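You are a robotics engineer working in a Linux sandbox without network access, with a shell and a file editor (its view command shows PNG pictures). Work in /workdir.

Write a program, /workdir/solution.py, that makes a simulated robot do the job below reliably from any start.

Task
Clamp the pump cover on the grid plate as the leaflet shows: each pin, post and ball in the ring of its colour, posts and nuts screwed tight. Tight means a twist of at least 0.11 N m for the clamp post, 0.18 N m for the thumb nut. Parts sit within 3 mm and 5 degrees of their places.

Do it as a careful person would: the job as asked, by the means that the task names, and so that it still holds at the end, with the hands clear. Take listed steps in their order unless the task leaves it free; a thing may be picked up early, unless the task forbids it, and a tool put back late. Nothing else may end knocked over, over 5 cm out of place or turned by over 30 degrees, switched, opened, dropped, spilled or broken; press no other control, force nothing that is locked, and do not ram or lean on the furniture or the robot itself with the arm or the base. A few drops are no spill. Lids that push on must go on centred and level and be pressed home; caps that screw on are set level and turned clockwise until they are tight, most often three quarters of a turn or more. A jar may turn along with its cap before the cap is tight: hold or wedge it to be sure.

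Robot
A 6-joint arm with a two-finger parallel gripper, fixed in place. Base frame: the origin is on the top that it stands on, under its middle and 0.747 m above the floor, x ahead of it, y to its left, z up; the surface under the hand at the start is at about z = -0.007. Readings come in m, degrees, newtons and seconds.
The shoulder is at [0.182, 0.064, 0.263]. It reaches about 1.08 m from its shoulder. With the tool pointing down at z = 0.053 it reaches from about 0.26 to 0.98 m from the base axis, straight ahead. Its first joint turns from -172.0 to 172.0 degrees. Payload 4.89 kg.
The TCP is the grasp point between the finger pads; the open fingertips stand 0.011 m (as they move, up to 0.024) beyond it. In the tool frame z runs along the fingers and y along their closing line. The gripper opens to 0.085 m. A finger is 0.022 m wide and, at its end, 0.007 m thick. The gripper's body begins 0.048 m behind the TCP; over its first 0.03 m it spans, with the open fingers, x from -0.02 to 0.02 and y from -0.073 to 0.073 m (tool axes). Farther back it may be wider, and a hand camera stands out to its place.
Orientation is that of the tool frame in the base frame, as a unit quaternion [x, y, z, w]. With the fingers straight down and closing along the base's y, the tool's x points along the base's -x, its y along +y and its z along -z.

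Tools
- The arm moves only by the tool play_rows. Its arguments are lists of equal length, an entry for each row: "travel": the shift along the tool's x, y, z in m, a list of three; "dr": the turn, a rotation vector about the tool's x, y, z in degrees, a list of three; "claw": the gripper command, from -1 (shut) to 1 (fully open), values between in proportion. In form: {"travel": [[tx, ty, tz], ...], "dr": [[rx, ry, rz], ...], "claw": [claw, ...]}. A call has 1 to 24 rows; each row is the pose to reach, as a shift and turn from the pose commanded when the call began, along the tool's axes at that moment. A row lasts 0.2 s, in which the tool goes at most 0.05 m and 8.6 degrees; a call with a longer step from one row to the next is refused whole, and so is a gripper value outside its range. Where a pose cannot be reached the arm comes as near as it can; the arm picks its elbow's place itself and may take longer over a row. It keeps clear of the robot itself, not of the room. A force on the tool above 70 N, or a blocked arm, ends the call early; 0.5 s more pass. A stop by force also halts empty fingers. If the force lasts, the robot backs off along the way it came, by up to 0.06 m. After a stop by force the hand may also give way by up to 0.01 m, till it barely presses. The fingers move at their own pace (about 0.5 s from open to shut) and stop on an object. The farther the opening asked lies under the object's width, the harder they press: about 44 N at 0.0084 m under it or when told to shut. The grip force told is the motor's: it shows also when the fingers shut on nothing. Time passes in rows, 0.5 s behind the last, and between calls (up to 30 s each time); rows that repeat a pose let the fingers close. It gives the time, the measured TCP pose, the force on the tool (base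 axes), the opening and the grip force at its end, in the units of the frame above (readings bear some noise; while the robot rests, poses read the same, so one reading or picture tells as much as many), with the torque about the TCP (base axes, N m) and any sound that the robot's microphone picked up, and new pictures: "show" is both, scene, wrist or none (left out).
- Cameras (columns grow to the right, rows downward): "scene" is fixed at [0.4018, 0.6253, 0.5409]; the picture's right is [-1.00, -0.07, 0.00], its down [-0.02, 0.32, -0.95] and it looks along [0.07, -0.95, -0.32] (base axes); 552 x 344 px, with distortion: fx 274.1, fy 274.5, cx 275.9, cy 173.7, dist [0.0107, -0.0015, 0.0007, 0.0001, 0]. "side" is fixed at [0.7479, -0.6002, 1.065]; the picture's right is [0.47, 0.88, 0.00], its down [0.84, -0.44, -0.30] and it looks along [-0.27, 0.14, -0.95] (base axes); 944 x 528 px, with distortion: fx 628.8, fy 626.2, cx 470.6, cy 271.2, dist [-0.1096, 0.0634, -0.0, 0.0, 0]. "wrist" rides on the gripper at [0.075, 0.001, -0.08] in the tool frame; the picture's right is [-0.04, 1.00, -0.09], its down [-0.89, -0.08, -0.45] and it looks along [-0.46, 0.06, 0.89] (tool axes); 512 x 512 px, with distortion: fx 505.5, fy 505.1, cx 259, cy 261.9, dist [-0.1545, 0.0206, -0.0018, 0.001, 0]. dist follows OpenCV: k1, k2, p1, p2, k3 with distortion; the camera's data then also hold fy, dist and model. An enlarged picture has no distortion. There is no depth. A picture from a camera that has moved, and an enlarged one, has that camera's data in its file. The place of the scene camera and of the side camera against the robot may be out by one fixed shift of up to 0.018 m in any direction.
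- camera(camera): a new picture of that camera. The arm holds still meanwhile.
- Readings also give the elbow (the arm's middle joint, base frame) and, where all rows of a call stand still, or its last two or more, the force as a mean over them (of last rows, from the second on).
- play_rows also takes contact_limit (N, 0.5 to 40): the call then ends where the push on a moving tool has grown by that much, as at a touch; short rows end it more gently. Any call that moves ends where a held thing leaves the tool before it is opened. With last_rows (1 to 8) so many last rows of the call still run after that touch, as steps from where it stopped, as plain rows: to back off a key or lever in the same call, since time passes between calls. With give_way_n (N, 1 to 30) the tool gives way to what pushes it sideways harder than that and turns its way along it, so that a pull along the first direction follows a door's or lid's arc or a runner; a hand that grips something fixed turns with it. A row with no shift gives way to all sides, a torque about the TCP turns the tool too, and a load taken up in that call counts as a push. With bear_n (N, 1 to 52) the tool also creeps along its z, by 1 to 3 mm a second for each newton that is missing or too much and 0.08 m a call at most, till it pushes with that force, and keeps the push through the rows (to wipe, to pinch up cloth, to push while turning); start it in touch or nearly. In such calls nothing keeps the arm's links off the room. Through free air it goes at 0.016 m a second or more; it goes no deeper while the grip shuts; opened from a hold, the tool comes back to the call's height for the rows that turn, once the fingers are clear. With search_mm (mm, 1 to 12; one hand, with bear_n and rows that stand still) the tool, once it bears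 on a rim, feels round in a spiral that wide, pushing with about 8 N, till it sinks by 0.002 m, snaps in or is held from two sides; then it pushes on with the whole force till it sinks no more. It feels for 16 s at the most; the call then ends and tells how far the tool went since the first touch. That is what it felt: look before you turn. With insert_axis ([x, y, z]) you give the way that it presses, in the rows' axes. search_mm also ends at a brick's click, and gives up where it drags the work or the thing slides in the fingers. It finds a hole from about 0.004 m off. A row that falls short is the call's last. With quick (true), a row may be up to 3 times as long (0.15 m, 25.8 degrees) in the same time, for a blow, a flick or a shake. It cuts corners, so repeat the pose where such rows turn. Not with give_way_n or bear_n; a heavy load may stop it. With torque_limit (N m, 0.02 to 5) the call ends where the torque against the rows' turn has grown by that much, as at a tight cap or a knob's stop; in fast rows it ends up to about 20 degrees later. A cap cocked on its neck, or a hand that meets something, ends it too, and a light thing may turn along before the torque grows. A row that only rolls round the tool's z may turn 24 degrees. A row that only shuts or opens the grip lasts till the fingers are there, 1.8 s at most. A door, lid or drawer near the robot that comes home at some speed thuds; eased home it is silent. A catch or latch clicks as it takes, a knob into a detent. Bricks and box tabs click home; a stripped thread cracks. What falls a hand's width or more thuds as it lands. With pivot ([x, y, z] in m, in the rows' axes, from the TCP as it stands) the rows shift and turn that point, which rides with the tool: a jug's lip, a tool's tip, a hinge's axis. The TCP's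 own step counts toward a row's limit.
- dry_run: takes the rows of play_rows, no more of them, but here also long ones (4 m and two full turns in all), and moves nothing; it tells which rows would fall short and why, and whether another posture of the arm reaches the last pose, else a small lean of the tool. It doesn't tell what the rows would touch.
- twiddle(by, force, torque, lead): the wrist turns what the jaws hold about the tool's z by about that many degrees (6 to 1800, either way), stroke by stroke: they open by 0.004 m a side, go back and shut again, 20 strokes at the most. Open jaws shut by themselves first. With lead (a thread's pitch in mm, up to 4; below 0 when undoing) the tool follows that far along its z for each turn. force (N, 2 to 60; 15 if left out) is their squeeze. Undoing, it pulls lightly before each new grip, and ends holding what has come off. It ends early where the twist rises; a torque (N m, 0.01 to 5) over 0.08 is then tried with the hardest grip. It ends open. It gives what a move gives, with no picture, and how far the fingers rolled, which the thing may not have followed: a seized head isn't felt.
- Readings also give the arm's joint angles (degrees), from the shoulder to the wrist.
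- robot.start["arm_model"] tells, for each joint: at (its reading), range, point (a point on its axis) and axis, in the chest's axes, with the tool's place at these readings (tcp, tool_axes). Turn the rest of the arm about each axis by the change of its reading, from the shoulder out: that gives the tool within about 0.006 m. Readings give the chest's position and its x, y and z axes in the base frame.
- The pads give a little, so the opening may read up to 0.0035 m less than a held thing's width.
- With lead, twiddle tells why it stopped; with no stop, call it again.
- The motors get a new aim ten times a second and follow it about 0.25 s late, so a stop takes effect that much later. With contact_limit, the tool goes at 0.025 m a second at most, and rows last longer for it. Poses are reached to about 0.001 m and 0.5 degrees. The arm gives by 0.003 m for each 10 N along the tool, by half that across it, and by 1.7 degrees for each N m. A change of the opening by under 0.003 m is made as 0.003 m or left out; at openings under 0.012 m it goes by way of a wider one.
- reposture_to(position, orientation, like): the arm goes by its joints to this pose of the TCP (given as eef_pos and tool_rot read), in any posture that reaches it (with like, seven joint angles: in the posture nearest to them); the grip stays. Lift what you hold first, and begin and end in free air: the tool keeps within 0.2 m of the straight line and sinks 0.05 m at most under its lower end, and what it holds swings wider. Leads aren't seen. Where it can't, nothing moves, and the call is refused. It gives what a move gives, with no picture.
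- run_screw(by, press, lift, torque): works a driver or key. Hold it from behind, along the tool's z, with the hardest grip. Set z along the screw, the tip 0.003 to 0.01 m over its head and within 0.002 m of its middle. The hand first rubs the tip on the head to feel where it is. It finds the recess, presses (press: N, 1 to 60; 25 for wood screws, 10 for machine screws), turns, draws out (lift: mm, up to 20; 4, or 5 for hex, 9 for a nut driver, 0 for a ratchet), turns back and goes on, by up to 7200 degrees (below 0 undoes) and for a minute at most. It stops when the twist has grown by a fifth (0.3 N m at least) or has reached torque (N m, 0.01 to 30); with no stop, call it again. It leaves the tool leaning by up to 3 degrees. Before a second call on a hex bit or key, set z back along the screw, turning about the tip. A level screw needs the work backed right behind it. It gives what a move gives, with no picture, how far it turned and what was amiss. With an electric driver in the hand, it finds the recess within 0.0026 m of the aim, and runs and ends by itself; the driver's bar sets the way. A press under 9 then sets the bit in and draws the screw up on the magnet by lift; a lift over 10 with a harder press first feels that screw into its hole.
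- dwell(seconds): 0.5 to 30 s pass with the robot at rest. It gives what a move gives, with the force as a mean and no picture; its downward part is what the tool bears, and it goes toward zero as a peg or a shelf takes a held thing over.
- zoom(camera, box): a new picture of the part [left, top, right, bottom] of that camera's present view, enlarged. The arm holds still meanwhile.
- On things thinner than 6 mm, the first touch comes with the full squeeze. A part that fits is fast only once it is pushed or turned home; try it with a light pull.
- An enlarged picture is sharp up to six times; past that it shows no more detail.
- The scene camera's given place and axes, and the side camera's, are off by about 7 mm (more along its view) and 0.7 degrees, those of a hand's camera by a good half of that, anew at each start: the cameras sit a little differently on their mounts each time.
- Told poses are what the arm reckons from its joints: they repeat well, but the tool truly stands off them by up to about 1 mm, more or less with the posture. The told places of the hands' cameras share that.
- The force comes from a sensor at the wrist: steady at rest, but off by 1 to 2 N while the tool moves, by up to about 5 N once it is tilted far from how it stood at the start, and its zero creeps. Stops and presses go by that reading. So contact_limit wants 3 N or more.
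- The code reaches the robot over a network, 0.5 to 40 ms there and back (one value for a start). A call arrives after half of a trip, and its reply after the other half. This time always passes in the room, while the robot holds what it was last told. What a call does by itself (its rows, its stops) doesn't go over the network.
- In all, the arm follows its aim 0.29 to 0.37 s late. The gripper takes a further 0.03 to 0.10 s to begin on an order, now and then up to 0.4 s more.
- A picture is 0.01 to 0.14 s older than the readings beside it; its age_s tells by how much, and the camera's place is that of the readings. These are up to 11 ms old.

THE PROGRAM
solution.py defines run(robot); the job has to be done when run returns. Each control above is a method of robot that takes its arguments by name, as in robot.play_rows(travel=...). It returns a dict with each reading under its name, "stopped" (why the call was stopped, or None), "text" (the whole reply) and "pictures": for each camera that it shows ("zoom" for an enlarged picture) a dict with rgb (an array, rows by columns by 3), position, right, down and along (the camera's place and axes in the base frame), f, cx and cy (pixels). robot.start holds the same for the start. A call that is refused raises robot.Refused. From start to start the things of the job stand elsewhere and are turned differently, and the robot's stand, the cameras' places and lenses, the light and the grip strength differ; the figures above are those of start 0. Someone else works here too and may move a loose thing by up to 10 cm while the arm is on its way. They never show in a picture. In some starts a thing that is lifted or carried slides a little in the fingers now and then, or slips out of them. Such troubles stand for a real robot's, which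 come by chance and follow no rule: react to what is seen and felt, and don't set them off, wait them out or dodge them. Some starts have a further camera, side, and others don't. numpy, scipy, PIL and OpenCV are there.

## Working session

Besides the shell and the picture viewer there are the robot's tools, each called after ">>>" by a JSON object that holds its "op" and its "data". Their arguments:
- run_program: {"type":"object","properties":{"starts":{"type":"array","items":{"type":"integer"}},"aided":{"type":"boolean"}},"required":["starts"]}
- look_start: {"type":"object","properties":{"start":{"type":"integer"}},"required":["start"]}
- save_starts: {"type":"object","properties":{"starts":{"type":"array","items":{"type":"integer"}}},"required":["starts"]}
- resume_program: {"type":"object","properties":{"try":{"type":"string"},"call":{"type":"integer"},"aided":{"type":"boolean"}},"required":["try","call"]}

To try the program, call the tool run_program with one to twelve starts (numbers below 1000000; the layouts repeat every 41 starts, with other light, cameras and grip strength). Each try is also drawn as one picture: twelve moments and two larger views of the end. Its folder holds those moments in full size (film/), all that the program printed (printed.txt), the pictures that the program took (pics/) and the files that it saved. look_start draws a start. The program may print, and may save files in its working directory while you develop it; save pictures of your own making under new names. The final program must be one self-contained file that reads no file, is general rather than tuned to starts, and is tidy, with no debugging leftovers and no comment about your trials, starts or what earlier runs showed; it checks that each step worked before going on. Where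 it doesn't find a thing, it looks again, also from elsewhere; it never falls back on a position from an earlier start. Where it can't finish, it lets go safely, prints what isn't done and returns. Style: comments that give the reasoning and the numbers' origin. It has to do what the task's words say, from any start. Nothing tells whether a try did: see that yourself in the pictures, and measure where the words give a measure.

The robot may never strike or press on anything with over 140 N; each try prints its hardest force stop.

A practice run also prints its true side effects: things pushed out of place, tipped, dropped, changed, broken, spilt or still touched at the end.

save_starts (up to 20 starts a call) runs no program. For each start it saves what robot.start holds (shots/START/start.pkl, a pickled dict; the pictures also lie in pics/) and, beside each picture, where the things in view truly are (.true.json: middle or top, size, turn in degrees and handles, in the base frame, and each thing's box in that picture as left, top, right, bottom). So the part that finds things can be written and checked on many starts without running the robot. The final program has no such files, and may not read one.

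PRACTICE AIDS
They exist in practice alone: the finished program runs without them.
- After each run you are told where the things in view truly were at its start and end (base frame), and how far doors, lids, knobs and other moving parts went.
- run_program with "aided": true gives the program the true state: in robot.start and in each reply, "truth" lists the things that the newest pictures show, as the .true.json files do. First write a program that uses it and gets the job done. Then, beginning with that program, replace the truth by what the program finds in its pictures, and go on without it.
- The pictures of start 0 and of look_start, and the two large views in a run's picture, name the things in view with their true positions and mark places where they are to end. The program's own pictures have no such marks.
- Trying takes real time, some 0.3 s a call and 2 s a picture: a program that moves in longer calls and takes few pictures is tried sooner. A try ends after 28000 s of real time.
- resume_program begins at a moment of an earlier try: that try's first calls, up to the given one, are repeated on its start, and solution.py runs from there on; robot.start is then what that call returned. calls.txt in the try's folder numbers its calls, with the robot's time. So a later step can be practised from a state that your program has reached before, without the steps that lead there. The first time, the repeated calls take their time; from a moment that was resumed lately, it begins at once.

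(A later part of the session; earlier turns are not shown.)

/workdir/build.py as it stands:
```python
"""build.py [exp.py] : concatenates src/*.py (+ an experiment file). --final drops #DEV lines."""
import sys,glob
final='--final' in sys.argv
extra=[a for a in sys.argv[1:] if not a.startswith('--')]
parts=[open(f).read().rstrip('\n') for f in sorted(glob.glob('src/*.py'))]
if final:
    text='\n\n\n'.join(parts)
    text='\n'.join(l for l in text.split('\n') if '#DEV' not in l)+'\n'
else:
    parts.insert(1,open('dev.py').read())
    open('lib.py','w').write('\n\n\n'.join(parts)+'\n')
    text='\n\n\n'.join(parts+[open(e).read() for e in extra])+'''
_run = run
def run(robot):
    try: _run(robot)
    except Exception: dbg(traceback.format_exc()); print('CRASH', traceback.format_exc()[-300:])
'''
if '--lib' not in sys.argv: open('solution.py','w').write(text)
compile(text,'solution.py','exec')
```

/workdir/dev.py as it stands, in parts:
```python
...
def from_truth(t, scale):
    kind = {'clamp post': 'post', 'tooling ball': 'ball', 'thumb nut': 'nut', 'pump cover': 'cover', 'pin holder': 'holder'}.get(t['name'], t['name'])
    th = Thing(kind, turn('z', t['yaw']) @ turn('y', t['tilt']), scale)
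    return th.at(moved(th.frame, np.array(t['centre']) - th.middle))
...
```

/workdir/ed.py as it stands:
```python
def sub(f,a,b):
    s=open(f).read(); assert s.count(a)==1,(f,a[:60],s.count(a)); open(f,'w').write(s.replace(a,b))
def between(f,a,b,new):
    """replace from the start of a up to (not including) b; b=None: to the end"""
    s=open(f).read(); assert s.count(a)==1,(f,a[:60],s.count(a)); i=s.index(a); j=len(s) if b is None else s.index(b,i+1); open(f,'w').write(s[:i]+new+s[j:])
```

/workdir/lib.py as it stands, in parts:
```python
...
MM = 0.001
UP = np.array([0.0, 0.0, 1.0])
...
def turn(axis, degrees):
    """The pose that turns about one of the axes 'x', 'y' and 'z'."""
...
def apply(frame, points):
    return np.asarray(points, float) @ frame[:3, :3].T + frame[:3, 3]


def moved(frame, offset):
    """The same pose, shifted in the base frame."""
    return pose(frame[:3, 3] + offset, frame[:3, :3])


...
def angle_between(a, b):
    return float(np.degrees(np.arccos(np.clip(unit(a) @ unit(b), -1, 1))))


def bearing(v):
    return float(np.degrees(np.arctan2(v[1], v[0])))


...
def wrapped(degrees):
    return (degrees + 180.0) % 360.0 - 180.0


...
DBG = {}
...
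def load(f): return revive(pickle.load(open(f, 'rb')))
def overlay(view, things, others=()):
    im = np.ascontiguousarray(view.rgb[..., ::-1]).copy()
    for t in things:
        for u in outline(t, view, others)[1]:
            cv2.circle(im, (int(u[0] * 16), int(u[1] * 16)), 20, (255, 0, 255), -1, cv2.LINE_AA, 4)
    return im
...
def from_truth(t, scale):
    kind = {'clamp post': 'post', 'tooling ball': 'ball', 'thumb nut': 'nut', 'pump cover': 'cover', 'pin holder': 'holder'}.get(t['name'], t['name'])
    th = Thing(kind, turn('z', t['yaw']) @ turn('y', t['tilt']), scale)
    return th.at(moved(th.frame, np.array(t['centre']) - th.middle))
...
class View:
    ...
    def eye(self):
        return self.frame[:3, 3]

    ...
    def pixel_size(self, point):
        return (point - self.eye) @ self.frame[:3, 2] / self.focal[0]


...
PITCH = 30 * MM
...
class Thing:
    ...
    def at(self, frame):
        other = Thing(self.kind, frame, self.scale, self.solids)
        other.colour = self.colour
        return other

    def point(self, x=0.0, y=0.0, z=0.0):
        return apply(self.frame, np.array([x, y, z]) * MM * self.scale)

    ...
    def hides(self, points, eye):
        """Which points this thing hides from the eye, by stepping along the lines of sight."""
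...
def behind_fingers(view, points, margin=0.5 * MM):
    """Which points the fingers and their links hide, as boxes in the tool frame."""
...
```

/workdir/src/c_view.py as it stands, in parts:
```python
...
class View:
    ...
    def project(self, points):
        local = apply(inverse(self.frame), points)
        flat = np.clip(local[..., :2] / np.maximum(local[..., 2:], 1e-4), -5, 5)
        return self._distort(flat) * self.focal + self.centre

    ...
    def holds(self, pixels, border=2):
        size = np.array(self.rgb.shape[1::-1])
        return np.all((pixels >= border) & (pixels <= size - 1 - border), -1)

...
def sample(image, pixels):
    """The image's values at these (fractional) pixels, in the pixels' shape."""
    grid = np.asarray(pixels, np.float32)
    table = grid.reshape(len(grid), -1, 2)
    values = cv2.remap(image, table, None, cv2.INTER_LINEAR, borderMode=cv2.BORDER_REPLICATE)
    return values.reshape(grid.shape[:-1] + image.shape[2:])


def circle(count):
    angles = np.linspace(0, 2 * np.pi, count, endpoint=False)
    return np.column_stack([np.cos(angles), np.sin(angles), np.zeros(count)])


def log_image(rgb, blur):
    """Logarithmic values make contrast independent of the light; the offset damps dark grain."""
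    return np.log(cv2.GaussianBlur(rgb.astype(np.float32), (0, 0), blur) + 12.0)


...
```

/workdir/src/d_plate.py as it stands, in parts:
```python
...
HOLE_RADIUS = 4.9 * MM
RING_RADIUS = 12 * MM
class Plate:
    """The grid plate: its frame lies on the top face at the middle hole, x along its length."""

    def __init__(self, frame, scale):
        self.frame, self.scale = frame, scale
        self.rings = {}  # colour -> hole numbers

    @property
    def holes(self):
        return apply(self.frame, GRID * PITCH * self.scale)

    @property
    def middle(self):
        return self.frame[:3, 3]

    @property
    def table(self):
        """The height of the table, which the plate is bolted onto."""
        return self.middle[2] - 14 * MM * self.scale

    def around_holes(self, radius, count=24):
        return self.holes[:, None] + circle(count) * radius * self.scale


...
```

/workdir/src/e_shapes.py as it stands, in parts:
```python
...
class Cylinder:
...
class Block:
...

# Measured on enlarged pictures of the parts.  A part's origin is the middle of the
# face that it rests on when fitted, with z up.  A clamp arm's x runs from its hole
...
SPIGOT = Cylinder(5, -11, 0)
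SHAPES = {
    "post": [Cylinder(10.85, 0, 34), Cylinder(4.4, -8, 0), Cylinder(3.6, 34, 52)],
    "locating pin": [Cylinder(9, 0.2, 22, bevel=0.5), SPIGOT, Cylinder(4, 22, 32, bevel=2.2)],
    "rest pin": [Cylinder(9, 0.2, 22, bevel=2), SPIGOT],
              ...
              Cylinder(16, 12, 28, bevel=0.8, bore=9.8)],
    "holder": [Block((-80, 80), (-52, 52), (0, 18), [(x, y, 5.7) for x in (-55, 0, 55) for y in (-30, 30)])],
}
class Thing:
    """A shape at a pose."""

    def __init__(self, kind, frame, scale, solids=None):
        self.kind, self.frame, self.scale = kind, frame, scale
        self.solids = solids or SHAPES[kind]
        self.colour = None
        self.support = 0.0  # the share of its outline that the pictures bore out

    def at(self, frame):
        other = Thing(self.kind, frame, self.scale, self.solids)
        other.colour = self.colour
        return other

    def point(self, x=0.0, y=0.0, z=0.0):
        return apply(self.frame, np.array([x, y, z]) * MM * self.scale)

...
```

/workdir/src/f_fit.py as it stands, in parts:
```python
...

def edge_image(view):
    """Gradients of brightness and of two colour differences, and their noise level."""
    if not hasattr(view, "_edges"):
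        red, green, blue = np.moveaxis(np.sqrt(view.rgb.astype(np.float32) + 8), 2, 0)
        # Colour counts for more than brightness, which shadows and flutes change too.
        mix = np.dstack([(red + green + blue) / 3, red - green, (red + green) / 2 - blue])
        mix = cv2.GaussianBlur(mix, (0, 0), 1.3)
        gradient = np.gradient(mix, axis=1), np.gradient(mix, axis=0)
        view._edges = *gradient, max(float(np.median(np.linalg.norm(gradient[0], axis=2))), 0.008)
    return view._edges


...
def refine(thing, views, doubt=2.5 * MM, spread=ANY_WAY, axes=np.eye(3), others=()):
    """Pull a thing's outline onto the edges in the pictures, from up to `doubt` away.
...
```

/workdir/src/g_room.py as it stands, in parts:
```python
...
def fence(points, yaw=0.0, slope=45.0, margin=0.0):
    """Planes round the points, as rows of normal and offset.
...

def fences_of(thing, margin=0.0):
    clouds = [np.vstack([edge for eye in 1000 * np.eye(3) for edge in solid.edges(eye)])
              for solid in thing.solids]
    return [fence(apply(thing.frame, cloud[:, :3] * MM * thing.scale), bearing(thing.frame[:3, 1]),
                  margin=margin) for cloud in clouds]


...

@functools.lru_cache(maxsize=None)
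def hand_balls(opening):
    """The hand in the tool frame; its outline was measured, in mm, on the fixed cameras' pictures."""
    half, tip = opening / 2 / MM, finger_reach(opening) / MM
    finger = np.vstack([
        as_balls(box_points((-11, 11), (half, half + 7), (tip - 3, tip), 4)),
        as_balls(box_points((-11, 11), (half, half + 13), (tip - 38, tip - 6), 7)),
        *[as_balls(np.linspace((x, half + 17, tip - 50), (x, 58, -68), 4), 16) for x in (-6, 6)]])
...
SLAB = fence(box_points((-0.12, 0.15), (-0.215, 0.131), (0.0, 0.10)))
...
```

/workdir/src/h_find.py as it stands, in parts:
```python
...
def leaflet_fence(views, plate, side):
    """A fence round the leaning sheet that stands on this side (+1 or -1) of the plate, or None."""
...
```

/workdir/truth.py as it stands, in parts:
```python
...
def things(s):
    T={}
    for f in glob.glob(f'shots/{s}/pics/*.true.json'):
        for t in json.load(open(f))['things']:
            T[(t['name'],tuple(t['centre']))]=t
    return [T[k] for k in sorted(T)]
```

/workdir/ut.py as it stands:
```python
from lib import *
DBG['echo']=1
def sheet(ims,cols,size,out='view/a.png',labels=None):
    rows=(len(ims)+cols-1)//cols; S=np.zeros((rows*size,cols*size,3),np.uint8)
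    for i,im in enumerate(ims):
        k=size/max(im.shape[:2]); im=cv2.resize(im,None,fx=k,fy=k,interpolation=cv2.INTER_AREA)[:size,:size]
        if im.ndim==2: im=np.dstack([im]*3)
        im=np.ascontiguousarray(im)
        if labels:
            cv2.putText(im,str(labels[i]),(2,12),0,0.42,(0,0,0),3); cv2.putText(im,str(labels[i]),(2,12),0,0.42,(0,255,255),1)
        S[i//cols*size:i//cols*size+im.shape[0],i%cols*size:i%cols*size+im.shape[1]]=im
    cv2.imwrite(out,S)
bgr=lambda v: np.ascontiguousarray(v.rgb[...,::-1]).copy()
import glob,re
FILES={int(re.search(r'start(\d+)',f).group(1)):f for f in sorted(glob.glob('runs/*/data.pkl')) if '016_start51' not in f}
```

View /workdir/view/a.png

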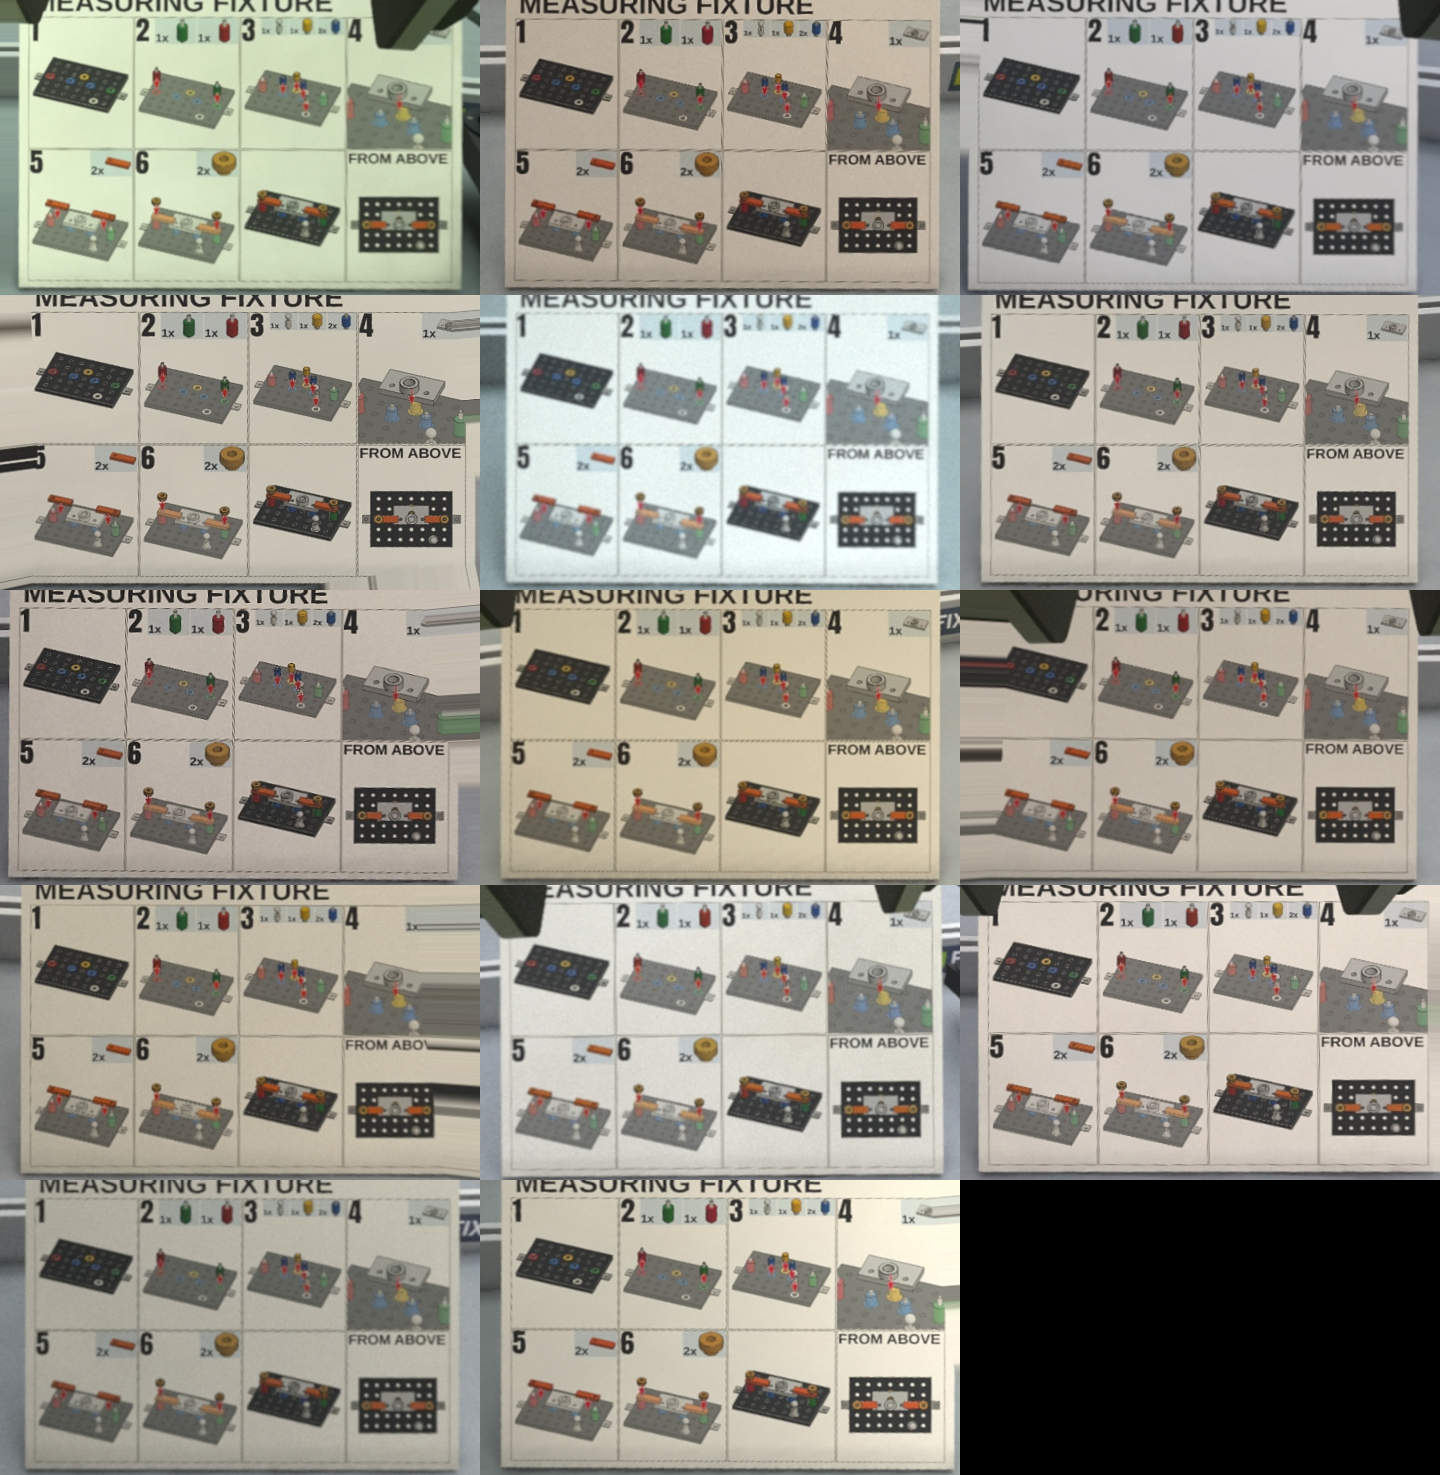

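```bash
cd /workdir && cat >> src/c_view.py <<'E'


def tints(view):
    """Each pixel's colour as a complex number: its angle is the hue, its size the strength.

    The white balance changes from picture to picture, so the grey of table and plate is taken as zero.
    """
    if not hasattr(view, "_tints"):
        tint = log_image(view.rgb, 0.8) @ np.exp(2j * np.pi * np.arange(3) / 3)
        palest = tint[abs(tint) <= max(0.35, np.percentile(abs(tint), 20))]
        tint -= np.median(palest.real) + 1j * np.median(palest.imag)
        view._tints = np.dstack([tint.real, tint.imag]).astype(np.float32)
    return view._tints


def tint_at(view, points):
    return sample(tints(view), view.project(points)) @ np.array([1, 1j])
E
python3 build.py --lib; cat > t1.py <<'E'
from ut import *
import collections
C=collections.defaultdict(list); ims=collections.defaultdict(list)
for s,f in FILES.items():
    D=load(f); pl=D['plate']
    v=D['scan'][-1]
    for n,(i,j) in dict(red=(-3,0),blue=(1,0),green=(3,0),yellow=(0,1),white=(2,-2),none=(1,-1)).items():
        for v in [D['scan'][-1]]+D['cal']:
            P=apply(pl.frame,(np.array([i,j,0])*PITCH+circle(24)*0.0085)*pl.scale)
            if not v.holds(v.project(P)).all(): continue
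            t=tint_at(v,P); C['ring '+n].append(np.median(t.real)+1j*np.median(t.imag))
    for t,vs in D['close']:
        th=from_truth(t,pl.scale)
        ims[th.kind]+=[bgr(v) for v in vs[:1]]
        p=th.point(*{'post':(0,0,17),'clamp arm':(25,0,10),'nut':(0,0,19),'cover':(25,25,12),'holder':(0,0,18)}.get(th.kind,(0,0,8)))
        P=p+circle(16)*(0.009 if th.kind=='nut' else 0.004)
        for v in vs+D['wide']:
            if v.holds(v.project(P)).all() and not behind_fingers(v,P,0.005).any():
                t=tint_at(v,P); t=np.median(t.real)+1j*np.median(t.imag)
                C[th.kind+(' g' if th.kind=='post' and t.real<0 else '')].append(t)
for k,c in sorted(C.items()):
    c=np.array(c); g=c[abs(c)>0.15] if (abs(c)>.15).any() else c; print(k.ljust(14),len(c),'hue',np.percentile((np.angle(g,True)+60)%360-60,[1,5,50,95,99]).round(0),'str',np.percentile(abs(c),[1,5,25,50,95]).round(2))
sheet(ims['ball']+ims['cover']+ims['nut'][::2]+ims['rest pin'],14,110)
E
python3 t1.py
```

```text
ball           88 hue [-16.  10.  36. 197. 216.] str [0.   0.01 0.04 0.06 0.09]
clamp arm      173 hue [21. 24. 32. 40. 42.] str [0.22 0.3  0.5  0.65 0.94]
cover          90 hue [-50. -29.  18. 222. 270.] str [0.01 0.01 0.03 0.05 0.12]
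holder         91 hue [-32.  -7.  39.  53.  91.] str [0.03 0.04 0.07 0.09 0.11]
locating pin   162 hue [205. 207. 211. 218. 221.] str [0.33 0.41 0.57 0.65 0.9 ]
nut            171 hue [28. 41. 52. 58. 59.] str [0.02 0.05 0.1  0.25 0.74]
post           79 hue [-9. -6.  3. 12. 13.] str [0.13 0.62 0.8  0.89 1.12]
post g         84 hue [119. 123. 131. 137. 142.] str [0.34 0.43 0.49 0.53 0.69]
rest pin       77 hue [47. 48. 51. 58. 59.] str [0.49 0.54 0.72 0.89 1.25]
ring blue      98 hue [202. 205. 211. 216. 219.] str [0.19 0.27 0.38 0.44 0.57]
ring green     97 hue [123. 124. 131. 137. 139.] str [0.19 0.28 0.36 0.4  0.5 ]
ring none      98 hue [-56. -41.  25.  59. 289.] str [0.   0.   0.01 0.01 0.02]
ring red       87 hue [-1. -1.  6. 12. 13.] str [0.42 0.53 0.74 0.85 1.11]
ring white     98 hue [-36. -28.  45. 264. 272.] str [0.01 0.01 0.03 0.05 0.09]
ring yellow    98 hue [46. 49. 57. 63. 68.] str [0.17 0.25 0.37 0.47 0.73]
```

View /workdir/view/a.png

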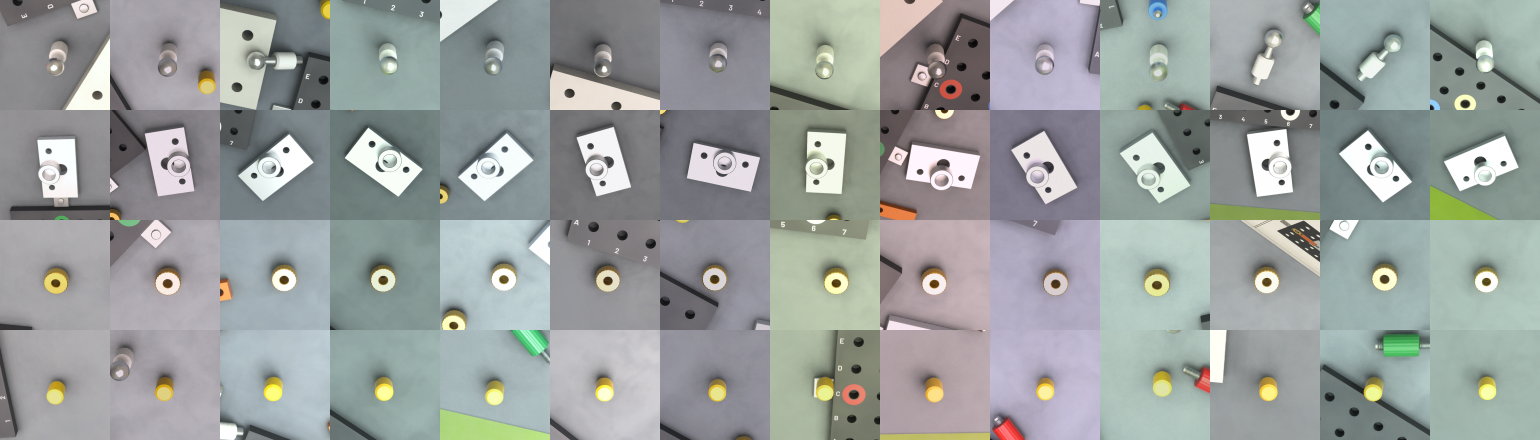

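```bash
cd /workdir && python3 - <<'E'
from ed import *
sub('src/g_room.py','''def fences_of(thing, margin=0.0):
    clouds = [np.vstack([edge for eye in 1000 * np.eye(3) for edge in solid.edges(eye)])
              for solid in thing.solids]
    return [fence(apply(thing.frame, cloud[:, :3] * MM * thing.scale), bearing(thing.frame[:3, 1]),
                  margin=margin) for cloud in clouds]
''','''def fences_of(thing):
    return [fence(hull, bearing(thing.frame[:3, 1])) for hull in thing.hulls]


def behind_fence(planes, points, eye):
    """Which points the fence hides from the eye."""
    start, end = points @ planes[:, :3].T - planes[:, 3], planes[:, :3] @ eye - planes[:, 3]
    crossing = start / (start - end + 1e-12)
    enter = np.where(start > end, crossing, 0).max(-1, initial=0)
    leave = np.where(start < end, crossing, 1).min(-1, initial=1)
    return enter < leave
''')
between('src/e_shapes.py','''    @property
    def skeleton''','''    @property
    def middle''','''    @property
    def hulls(self):
        """For each solid, points that span it."""
        return [apply(self.frame, hull_of(solid) * MM * self.scale) for solid in self.solids]

    @property
    def skeleton(self):
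        return np.vstack(self.hulls)

''')
sub('src/e_shapes.py','''# Measured on enlarged''','''@functools.lru_cache(maxsize=None)
def hull_of(solid):
    edges = np.vstack([edge for eye in 1000 * np.eye(3) for edge in solid.edges(eye)])
    return np.unique(edges[:, :3], axis=0)


# Measured on enlarged''')
sub('src/e_shapes.py','''    "holder": [''','''    "plate": [Block((-112, 112), (-82, 82), (-14, 0)),
              Block((112, 134), (-11.5, 11.5), (-14, -10)), Block((119, 129), (-5, 5), (-10, -7)),
              Block((-134, -112), (-11.5, 11.5), (-14, -10)), Block((-129, -119), (-5, 5), (-10, -7))],
    "holder": [''')
sub('src/e_shapes.py','''    def __init__(self, kind, frame, scale, solids=None):
        self.kind, self.frame, self.scale = kind, frame, scale
        self.solids = solids or SHAPES[kind]
        self.colour = None
''','''    def __init__(self, kind, frame, scale):
        self.kind, self.frame, self.scale = kind, frame, scale
        self.solids = SHAPES[kind]
''')
between('src/e_shapes.py','        other = Thing(self.kind','    def point','''        return Thing(self.kind, frame, self.scale)

''')
sub('src/e_shapes.py','''SHAPES = {
    "post": [Cylinder(10.85, 0, 34), Cylinder(4.4, -8, 0), Cylinder(3.6, 34, 52)],
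''','''POST = [Cylinder(10.85, 0, 34), Cylinder(4.4, -8, 0), Cylinder(3.6, 34, 52)]
SHAPES = {
    "red post": POST,
    "green post": POST,
''')
sub('dev.py',"'clamp post': 'post'","'clamp post': 'red post'")
sub('src/d_plate.py','''    def around_holes(''','''    @property
    def body(self):
        return Thing("plate", self.frame, self.scale)

    def around_holes(''')
E
cat >> src/h_find.py <<'E'


def explained(view, plate, things):
    """A mask of the pixels whose edges come from the plate's markings or from known things."""
    mask = np.zeros(view.rgb.shape[:2], np.uint8)

    def paint(points, value=1):
        corners = cv2.convexHull(view.project(points).round().astype(np.int32))
        cv2.fillConvexPoly(mask, corners, value)

    for hull in plate.body.hulls:
        paint(hull)
    paint(plate.around_holes(7 * MM).reshape(-1, 3), 0)  # a dropped part may lie between the holes
    ringed = [hole for holes in plate.rings.values() for hole in holes]
    for points in (*plate.around_holes(HOLE_RADIUS), *plate.around_holes(RING_RADIUS)[ringed],
                   *(hull for thing in things for hull in thing.hulls)):
        paint(points)
    return cv2.dilate(mask, np.ones((9, 9))) > 0


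class Survey:
    """Overlapping pictures of the table, to find the spots where something not yet known lies."""

    CELL = 5 * MM

    def __init__(self, views, plate, screens):
        self.views, self.plate = views, plate
        x, y = np.meshgrid(np.arange(-0.62, 0.62, self.CELL), np.arange(-0.38, 0.38, self.CELL))
        self.ground = apply(plate.frame, np.dstack([x, y, 0 * x]))
        self.pixels = [view.project(self.ground) for view in views]
        self.shown = []
        for view, pixels in zip(views, self.pixels):
            hidden = behind_fingers(view, self.ground, 2 * MM)
            for screen in screens:
                hidden |= behind_fence(screen, self.ground, view.eye)
            self.shown.append(view.holds(pixels) & ~ndimage.binary_dilation(hidden, iterations=2))

    def stir(self, things):
        """From 0 to 1, how much unexplained detail the views agree on; straight edges don't count."""
        votes = []
        for view, pixels in zip(self.views, self.pixels):
            dy, dx = np.gradient(log_image(view.rgb, 1.2), axis=(0, 1))
            unknown = ~explained(view, self.plate, things)
            xx, xy, yy = (cv2.GaussianBlur((a * b).mean(2) * unknown, (0, 0), 6)
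                          for a, b in ((dx, dx), (dx, dy), (dy, dy)))
            weaker = (xx + yy) / 2 - np.hypot((xx - yy) / 2, xy)
            weaker = cv2.dilate(np.maximum(weaker - 2 * np.median(weaker), 0), np.ones((7, 7)))
            votes.append(sample(weaker / (weaker + 0.008 ** 2), pixels))
        stir = (np.array(votes) * self.shown).sum(0) / np.maximum(np.sum(self.shown, 0), 1.5)
        return cv2.GaussianBlur(stir, (0, 0), 1.5)

    def spots(self, things):
        """The places worth a closer look, the likeliest first."""
        stir = self.stir(things)
        peaks = (stir == ndimage.maximum_filter(stir, 5)) & (stir > 0.12)
        return self.ground[peaks][np.argsort(-stir[peaks])]
E
cat >> src/d_plate.py <<'E'


HUES = {"red": 3, "orange": 32, "yellow": 54, "green": 131, "blue": 211}


def hue_gap(tint, colour):
    return abs(wrapped(np.angle(tint, True) - HUES[colour]))


def read_rings(view, plate):
    """The holes that have a ring, by its colour."""
    ring, bare = plate.around_holes(8.5 * MM), plate.around_holes(15 * MM)
    value = log_image(view.rgb.max(2), 1.0)
    brighter = np.median(sample(value, view.project(ring)) - sample(value, view.project(bare)), axis=1)
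    rings = {}
    for hole, tint in enumerate(tint_at(view, ring)):
        if np.percentile(abs(tint), 40) > 0.14:
            colour = min(("red", "yellow", "green", "blue"), key=lambda c: np.median(hue_gap(tint, c)))
            rings.setdefault(colour, []).append(hole)
        elif brighter[hole] > 0.25:
            rings.setdefault("white", []).append(hole)
    return rings
E
python3 build.py --lib; cat > t1.py <<'E'
from ut import *
ims=[];L=[]
for s,f in FILES.items():
    D=load(f); pl=D['plate']; fe=leaflet_fence(D['leaf'],pl,1)
    pl.rings=read_rings(D['scan'][-1],pl)
    t=time.time(); S=Survey(D['wide'],pl,[SLAB,fe]); t1=time.time(); st=S.stir([]); t2=time.time()
    T=[from_truth(t,pl.scale) for t in D['truth'] if 'leaflet' not in t['name']]
    rest=S.stir(T)
    lo=[]
    for t in T:
        one=S.stir([o for o in T if o is not t]); d=np.linalg.norm((S.ground-t.middle)[...,:2],axis=-1)
        i=np.unravel_index((one*(d<0.06)).argmax(),d.shape); lo.append((round(one[i],2).item(),round(d[i]*1000),t.kind[:5]))
    print(s,sorted(pl.rings.items()) if len(ims)==0 else sum(map(sum,pl.rings.values())),round(t1-t if 0 else t2-t1,2),'rest',rest.max().round(2),len(S.spots(T)),sorted(lo)[:3],max(l[1] for l in lo if l[2] not in('cover','holde')))
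    ims.append(cv2.resize((np.dstack([st,st-rest,st]).clip(0,1)*200+50*(np.sum(S.shown,0)<2)[...,None]).astype(np.uint8)[::-1],None,fx=2,fy=2))
ims.append(ims[0]*0)
cv2.imwrite('view/a.png',np.vstack([np.hstack(ims[i:i+3]) for i in range(0,15,3)]))
E
python3 t1.py
```

```text
41 [('blue', [12, 22]), ('green', [32]), ('red', [2]), ('white', [25]), ('yellow', [18])] 0.28 rest 0.68 17 [(0.94, 3, 'ball'), (0.95, 4, 'locat'), (0.95, 23, 'red p')] 26
43 111 0.27 rest 0.89 39 [(0.86, 31, 'red p'), (0.95, 6, 'ball'), (0.97, 3, 'locat')] 31
48 111 0.26 rest 0.56 20 [(0.95, 1, 'locat'), (0.96, 0, 'rest '), (0.96, 1, 'locat')] 25
13 111 0.27 rest 0.94 20 [(0.94, 3, 'ball'), (0.95, 0, 'locat'), (0.95, 2, 'locat')] 28
17 111 0.27 rest 0.71 16 [(0.94, 7, 'ball'), (0.95, 32, 'cover'), (0.96, 1, 'rest ')] 27
44 111 0.27 rest 0.5 20 [(0.95, 4, 'ball'), (0.96, 3, 'locat'), (0.96, 3, 'locat')] 24
45 111 0.28 rest 0.63 15 [(0.21, 21, 'locat'), (0.95, 3, 'locat'), (0.96, 3, 'rest ')] 21
46 111 0.27 rest 0.66 21 [(0.36, 23, 'rest '), (0.94, 1, 'ball'), (0.94, 20, 'clamp')] 25
47 111 0.27 rest 0.6 21 [(0.83, 11, 'ball'), (0.9, 6, 'locat'), (0.96, 1, 'locat')] 31
50 111 0.28 rest 0.59 100 [(0.93, 2, 'ball'), (0.95, 2, 'locat'), (0.95, 24, 'red p')] 24
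53 111 0.27 rest 0.84 14 [(0.94, 9, 'ball'), (0.94, 9, 'locat'), (0.94, 15, 'red p')] 26
55 111 0.29 rest 0.97 17 [(0.95, 4, 'locat'), (0.96, 1, 'rest '), (0.96, 3, 'locat')] 31
56 111 0.29 rest 0.95 18 [(0.13, 36, 'locat'), (0.94, 6, 'rest '), (0.95, 2, 'locat')] 36
60 111 0.28 rest 0.6 84 [(0.94, 5, 'ball'), (0.94, 22, 'red p'), (0.96, 0, 'locat')] 23
```

View /workdir/view/a.png

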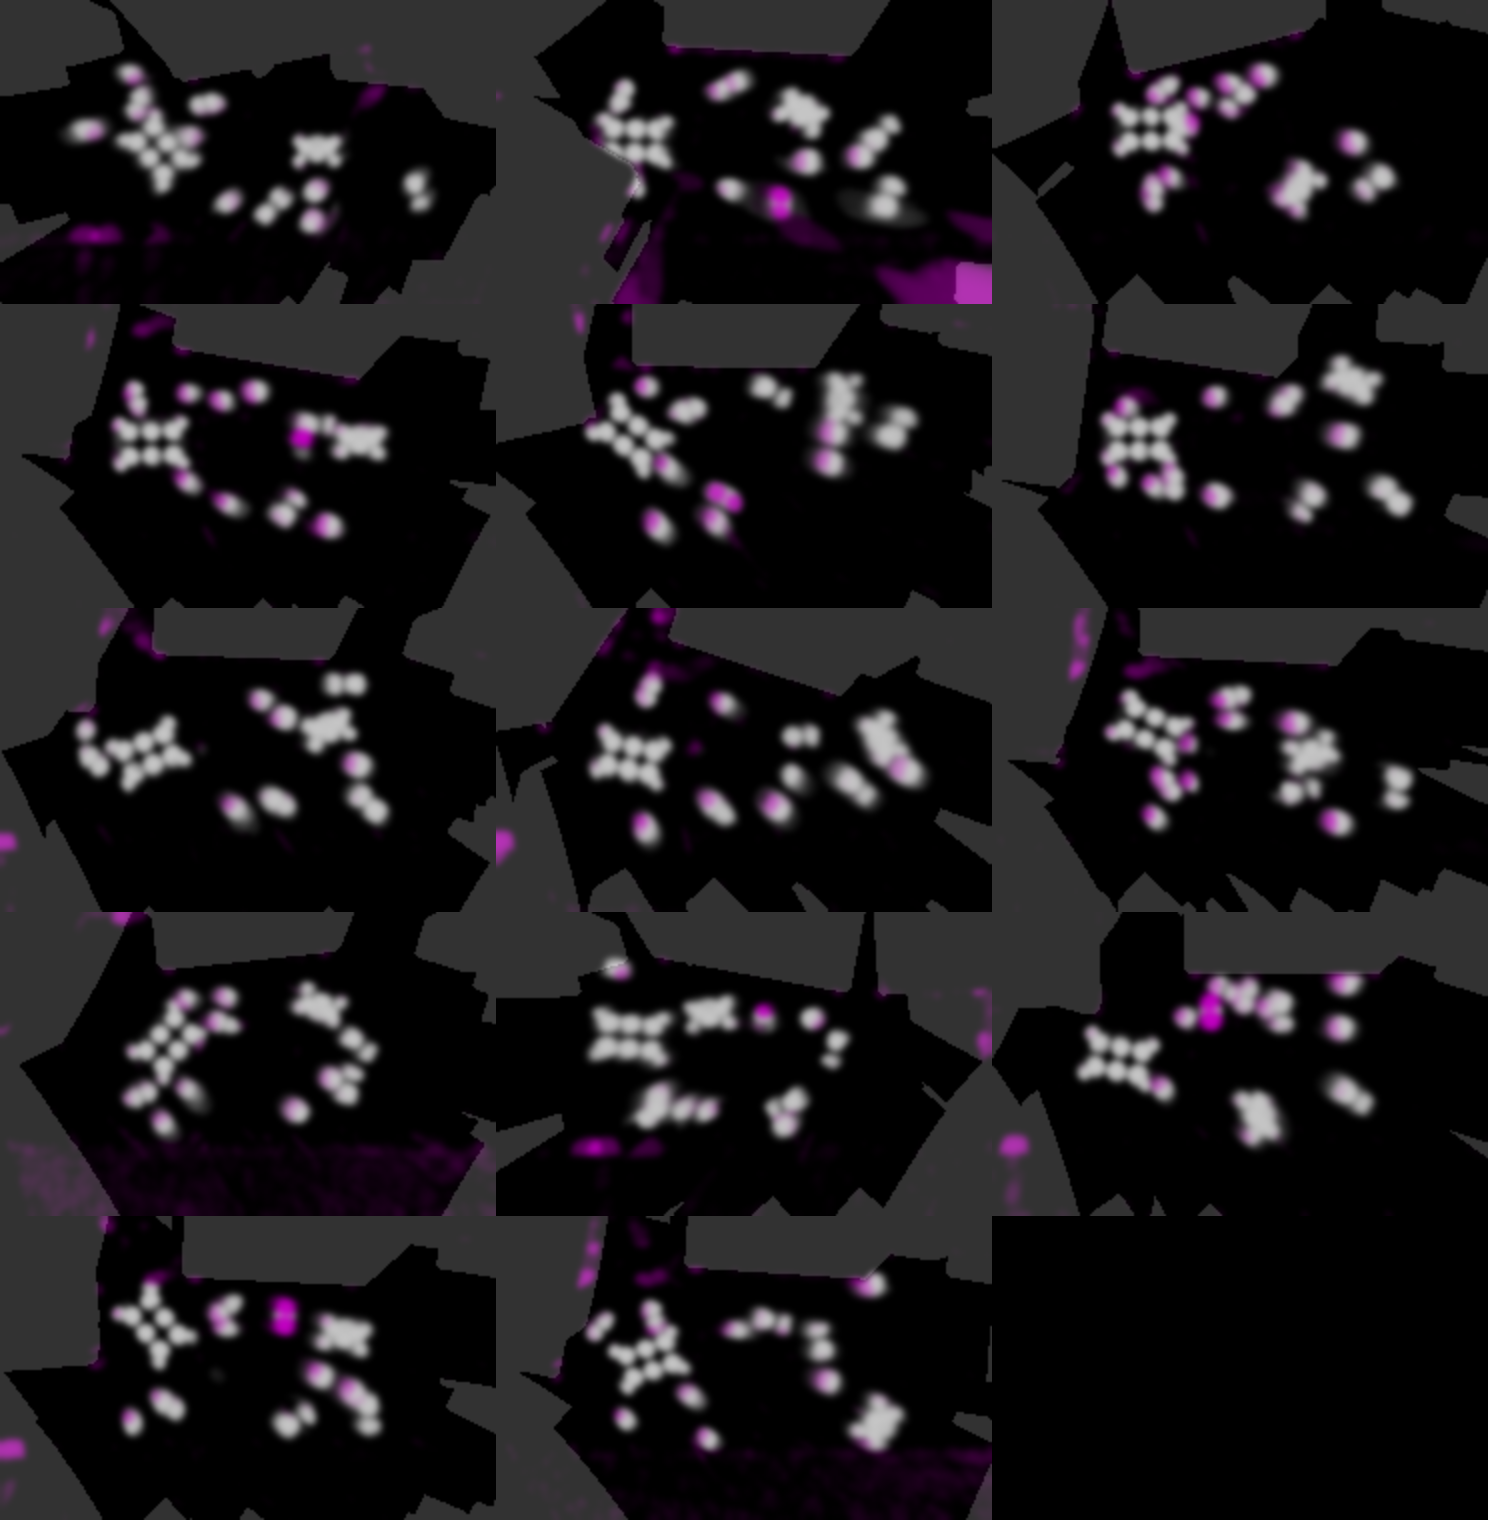

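```bash
cd /workdir && python3 - <<'E'
from ed import *
between('src/h_find.py','def explained','class Survey','''def silhouettes(view, hulls, margin=4):
    """A mask of the pixels that these convex point sets cover, widened by a few pixels."""
    mask = np.zeros(view.rgb.shape[:2], np.uint8)
    for points in hulls:
        cv2.fillConvexPoly(mask, cv2.convexHull(view.project(points).round().astype(np.int32)), 1)
    return cv2.dilate(mask, np.ones((2 * margin + 1,) * 2)) > 0


def unexplained_slopes(view, plate, things):
    """The picture's gradients, less those of the plate's markings and of the known things."""
    rings = plate.around_holes(RING_RADIUS)[sum(plate.rings.values(), [])]
    known = silhouettes(view, [*rings, *(hull for thing in things for hull in thing.hulls)])
    # Between the holes the plate is plain; its lettered border and its lugs at least have no colour.
    field = silhouettes(view, [plate.around_holes(3 * MM).reshape(-1, 3)], 0)
    grey = silhouettes(view, plate.body.hulls) & ~field | silhouettes(view, plate.around_holes(HOLE_RADIUS))
    image = np.dstack([log_image(view.rgb, 1.2).mean(2), cv2.GaussianBlur(tints(view), (0, 0), 1.0)])
    keep = ~np.dstack([known | grey, known, known])
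    return [slope * keep for slope in np.gradient(image, axis=(1, 0))]


''')
between('src/h_find.py','            dy, dx = np.gradient(log_image','            weaker = (xx','''            dx, dy = unexplained_slopes(view, self.plate, things)
            xx, xy, yy = (cv2.GaussianBlur((a * b).sum(2), (0, 0), 6) for a, b in ((dx, dx), (dx, dy), (dy, dy)))
''')
sub('src/h_find.py','0.008 ** 2','0.02 ** 2')
E
sed -i 's/    keep = ~np.dstack/    novel = ~np.dstack/; s/slope \* keep for/slope * novel for/' src/h_find.py
cat >> src/h_find.py <<'E'


class EdgeChart:
    """A view's edges, sorted by direction and laid out on the level plane through a point."""

    DIRECTIONS = 12

    def __init__(self, view, middle, cell, half):
        self.view, self.middle, self.cell, self.half = view, middle, cell, half
        x, y = np.meshgrid(*[np.arange(-half, half + 1) * cell] * 2)
        pixels = view.project(middle + np.dstack([x, y, 0 * x]))
        image = sample(blended(view, max(1.0, 0.6 * cell / view.pixel_size(middle))), pixels)
        dx, dy = np.gradient(image, axis=(1, 0))
        xx, xy, yy = (dx * dx).sum(2), (dx * dy).sum(2), (dy * dy).sum(2)
        shown = view.holds(pixels)
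        noise = 12 * np.median((xx + yy)[shown]) if shown.any() else 1.0
        self.layers = []
        for c, s, _ in circle(2 * self.DIRECTIONS)[:self.DIRECTIONS]:
            share = ((c * c * xx + 2 * c * s * xy + s * s * yy) / (xx + yy + 1e-9)) ** 5
            layer = (shown * share * (xx + yy) / (xx + yy + noise)).astype(np.float32)
            self.layers.append(cv2.GaussianBlur(cv2.dilate(layer, np.ones((3, 3))), (0, 0), 1.0))

    def cells(self, points):
        flat = self.view.eye + (points - self.view.eye) * (
            (self.middle[2] - self.view.eye[2]) / (points[..., 2:] - self.view.eye[2]))
        return (flat - self.middle)[..., :2] / self.cell

    def matches(self, thing, reach):
        """How well the thing's outline meets the edges, for each shift of up to `reach` cells."""
        points, tangents = (a[::2] for a in thing.edges(self.view.eye))
        shown = ~thing.hides(points, self.view.eye)
        places = self.cells(points[shown])
        along = self.cells((points + 0.1 * MM * tangents)[shown]) - places
        layers = (np.arctan2(along[:, 0], -along[:, 1]) / np.pi * self.DIRECTIONS).round().astype(int)
        corners = np.clip(places.round().astype(int) + self.half - reach, 0, 2 * (self.half - reach))
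        side = 2 * reach + 1
        return sum(self.layers[k % self.DIRECTIONS][y:y + side, x:x + side]
                   for k, (x, y) in zip(layers, corners)) / len(places)


def attitudes(kind, tilts):
    """The ways a thing may be turned, with its axis at these angles from upright."""
    if kind in ("clamp arm", "cover", "holder"):
        return [turn("z", yaw) @ turn("x", tilt) for tilt in tilts for yaw in range(0, 360, 6)]
    return [turn("z", yaw) @ turn("y", tilt) for tilt in tilts
            for yaw in np.linspace(0, 360, 1 + int(47 * np.sin(np.radians(tilt))), endpoint=False)]


def hunt(kind, tilts, views, spot, plate, others=()):
    """The best fit of a thing of this kind that lies at the spot, on the table or on something low."""
    model = Thing(kind, np.eye(4), plate.scale)
    radius = np.linalg.norm(model.skeleton - model.middle, axis=1).max()
    cell = max(0.6 * MM, radius / 50)
    reach = int((radius + 15 * MM) / cell)
    charts = [EdgeChart(view, spot, cell, reach + int(1.3 * radius / cell)) for view in views]
    guesses = []
    for attitude in attitudes(kind, tilts):
        thing = model.at(attitude)
        offset = np.append((spot - thing.middle)[:2], plate.table - thing.skeleton[:, 2].min())
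        thing = thing.at(moved(attitude, offset))
        matches = [chart.matches(thing, reach) for chart in charts]
        trials = []
        for height in np.arange(0, 19 * MM, 4 * cell):
            total = sum(np.roll(match, -chart.cells(spot + height * UP).round().astype(int), (1, 0))
                        for chart, match in zip(charts, matches))
            y, x = np.array(np.unravel_index(total.argmax(), total.shape)) - reach
            trials.append((total.max(), moved(thing.frame, (x * cell, y * cell, height))))
        guesses.append(max(trials, key=lambda trial: trial[0]))
    distinct = []
    for _, frame in sorted(guesses, key=lambda guess: -guess[0]):
        if len(distinct) < 3 and all(cdist(model.at(frame).skeleton[::3], model.at(other).skeleton).min(1).max()
                                     > 0.2 * radius for other in distinct):
            distinct.append(frame)
            DBG.setdefault('guess', []).append(round(float(_) / len(views), 2))  #DEV
    fits = [refine(model.at(frame), views, 4 * cell, others=others) for frame in distinct]
    DBG['fits'] = fits  #DEV
    return max(fits, key=lambda fit: fit.support)
E
python3 - <<'E'
from ed import *
between('/workdir/src/f_fit.py','def edge_image','        gradient = np','''def blended(view, blur):
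    """Brightness and two colour differences; colour counts for more, as shadows don't change it."""
    red, green, blue = np.moveaxis(np.sqrt(view.rgb.astype(np.float32) + 8), 2, 0)
    mix = np.dstack([(red + green + blue) / 3, red - green, (red + green) / 2 - blue])
    return cv2.GaussianBlur(mix, (0, 0), blur)


def edge_image(view):
    """The picture's gradients and their noise level."""
    if not hasattr(view, "_edges"):
        mix = blended(view, 1.3)
''')
E
python3 build.py --lib; python3 t1.py | cut -c1-150; cat > t2.py <<'E'
from ut import *
import sys
rng=np.random.default_rng(0)
ims=[];L=[]
for s in map(int,sys.argv[1:]):
    D=load(FILES[s]); pl=D['plate']
    for t,vs in D['close']:
        th=from_truth(t,pl.scale); spot=np.append(th.middle[:2]+rng.normal(0,0.005,2),pl.middle[2])
        t0=time.time(); DBG['guess']=[]
        f=hunt(th.kind,(0,) if th.kind in('clamp arm','cover','holder') else (0,90,180),vs,spot,pl,[pl.body])
        print(s,th.kind[:9].ljust(9),'err',((f.middle-th.middle)*1000).round(1),'tilt',t['tilt'],round(angle_between(f.axis,UP)),'ax',round(angle_between(f.axis,th.axis)),'x',round(angle_between(f.frame[:3,0],th.frame[:3,0])),DBG['guess'],[round(x.support,2) for x in DBG['fits']],round(time.time()-t0,1))
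        ims.append(overlay(vs[0],[f])); L.append(f'{s} {f.support:.2f}')
sheet(ims,8,190,labels=L)
E
python3 t2.py 48 56
```

```text
41 [('blue', [12, 22]), ('green', [32]), ('red', [2]), ('white', [25]), ('yellow', [18])] 0.45 rest 0.58 4 [(0.76, 6, 'ball'), (0.86, 23, 'red p'), (0
43 111 0.47 rest 0.61 17 [(0.72, 24, 'red p'), (0.82, 10, 'ball'), (0.89, 10, 'red p')] 28
48 111 0.42 rest 0.33 4 [(0.83, 11, 'ball'), (0.87, 1, 'locat'), (0.88, 5, 'locat')] 23
13 111 0.43 rest 0.83 9 [(0.77, 4, 'ball'), (0.84, 24, 'red p'), (0.86, 2, 'locat')] 28
17 111 0.45 rest 0.63 11 [(0.76, 7, 'ball'), (0.79, 32, 'cover'), (0.86, 3, 'locat')] 31
44 111 0.44 rest 0.24 4 [(0.82, 4, 'ball'), (0.89, 3, 'locat'), (0.89, 3, 'locat')] 24
45 111 0.46 rest 0.58 5 [(0.78, 1, 'locat'), (0.81, 6, 'ball'), (0.86, 3, 'locat')] 21
46 111 0.43 rest 0.65 7 [(0.77, 6, 'ball'), (0.89, 1, 'locat'), (0.9, 1, 'rest ')] 25
47 111 0.43 rest 0.46 13 [(0.49, 10, 'ball'), (0.84, 1, 'locat'), (0.89, 1, 'locat')] 31
50 111 0.42 rest 0.4 36 [(0.75, 9, 'ball'), (0.85, 20, 'red p'), (0.87, 2, 'locat')] 23
53 111 0.42 rest 0.74 6 [(0.76, 16, 'ball'), (0.84, 15, 'red p'), (0.86, 4, 'locat')] 26
55 111 0.46 rest 0.84 5 [(0.86, 4, 'locat'), (0.86, 7, 'ball'), (0.88, 3, 'locat')] 28
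56 111 0.42 rest 0.79 8 [(0.77, 5, 'locat'), (0.82, 8, 'ball'), (0.88, 2, 'locat')] 27
60 111 0.41 rest 0.44 38 [(0.76, 8, 'ball'), (0.84, 22, 'red p'), (0.9, 0, 'locat')] 22
48 red post  err [ 0.1 -2.2 -1.3] tilt 90 91 ax 1 x 1 [0.8, 0.69, 0.65] [0.65, 0.52, 0.38] 0.5
48 holder    err [ 0.7 -1.1 -1.1] tilt 0 1 ax 1 x 1 [0.9, 0.53, 0.46] [0.76, 0.23, 0.31] 0.9
48 ball      err [ 1.9 -2.4 -2.5] tilt 63 90 ax 95 x 27 [0.63, 0.61, 0.56] [0.38, 0.33, 0.32] 0.6
48 rest pin  err [ 0.8 -1.4 -0.4] tilt 0 0 ax 0 x 138 [0.95, 0.79, 0.51] [0.91, 0.59, 0.28] 0.4
48 locating  err [-0.4 -1.5 -0.1] tilt 0 0 ax 0 x 136 [0.91, 0.44, 0.43] [0.81, 0.21, 0.27] 0.5
48 red post  err [ 0.3 -1.1 -0.8] tilt 90 92 ax 2 x 2 [0.76, 0.65, 0.64] [0.57, 0.33, 0.45] 0.5
48 locating  err [ 0.5 -1.3 -0.2] tilt 0 0 ax 0 x 170 [0.91, 0.45, 0.42] [0.85, 0.28, 0.23] 0.5
48 clamp arm err [ 0.8 -1.9 -0.5] tilt 0 2 ax 2 x 1 [0.93, 0.84, 0.58] [0.81, 0.69, 0.34] 0.5
48 nut       err [ 0.2 -1.5 -0.1] tilt 0 2 ax 2 x 43 [0.95, 0.69, 0.51] [0.77, 0.44, 0.22] 0.5
48 cover     err [-0.5 -0.8 -0.4] tilt 0 0 ax 0 x 0 [0.89, 0.63, 0.57] [0.76, 0.45, 0.36] 1.0
48 nut       err [ 0.4 -1.7 -0.1] tilt 0 3 ax 3 x 24 [0.95, 0.7, 0.51] [0.8, 0.48, 0.23] 0.5
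48 clamp arm err [-0.1 -1.5  0. ] tilt 0 2 ax 2 x 1 [0.96, 0.88, 0.57] [0.76, 0.7, 0.32] 0.4
56 holder    err [ 0.4  0.2 -0.6] tilt 0 0 ax 0 x 179 [0.93, 0.54, 0.48] [0.77, 0.18, 0.19] 0.9
56 locating  err [ 0.9 -0.5 -0.6] tilt 0 0 ax 0 x 139 [0.91, 0.38, 0.37] [0.73, 0.21, 0.22] 0.5
56 red post  err [ 0.5  0.8 -0.3] tilt 90 90 ax 0 x 0 [0.78, 0.67, 0.52] [0.68, 0.51, 0.27] 0.5
56 red post  err [-0.2  0.3 -1. ] tilt 90 90 ax 0 x 0 [0.82, 0.7, 0.64] [0.78, 0.61, 0.37] 0.5
56 locating  err [ 2.4 -0.2  0.3] tilt 22 12 ax 10 x 25 [0.66, 0.63, 0.47] [0.43, 0.31, 0.25] 0.5
56 rest pin  err [ 0.7  0.4 -0.6] tilt 0 0 ax 0 x 34 [0.93, 0.74, 0.48] [0.72, 0.51, 0.32] 0.4
56 ball      err [ 0.8  0.4 -0.5] tilt 89 89 ax 90 x 1 [0.75, 0.55, 0.51] [0.61, 0.26, 0.3] 0.6
56 clamp arm err [0.7 0.9 0.2] tilt 0 1 ax 1 x 0 [0.94, 0.86, 0.65] [0.92, 0.83, 0.33] 0.5
56 nut       err [ 0.3  0.9 -0.6] tilt 0 3 ax 3 x 78 [0.94, 0.66, 0.5] [0.8, 0.45, 0.25] 0.5
56 cover     err [ 0.1  0.4 -1.8] tilt 0 0 ax 0 x 0 [0.89, 0.59, 0.59] [0.84, 0.42, 0.39] 1.0
56 nut       err [ 0.5  0.1 -1.5] tilt 0 2 ax 2 x 99 [0.94, 0.66, 0.5] [0.82, 0.45, 0.22] 0.5
56 clamp arm err [ 0.9  1.4 -1.2] tilt 0 1 ax 1 x 1 [0.92, 0.84, 0.65] [0.68, 0.66, 0.31] 0.5
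```

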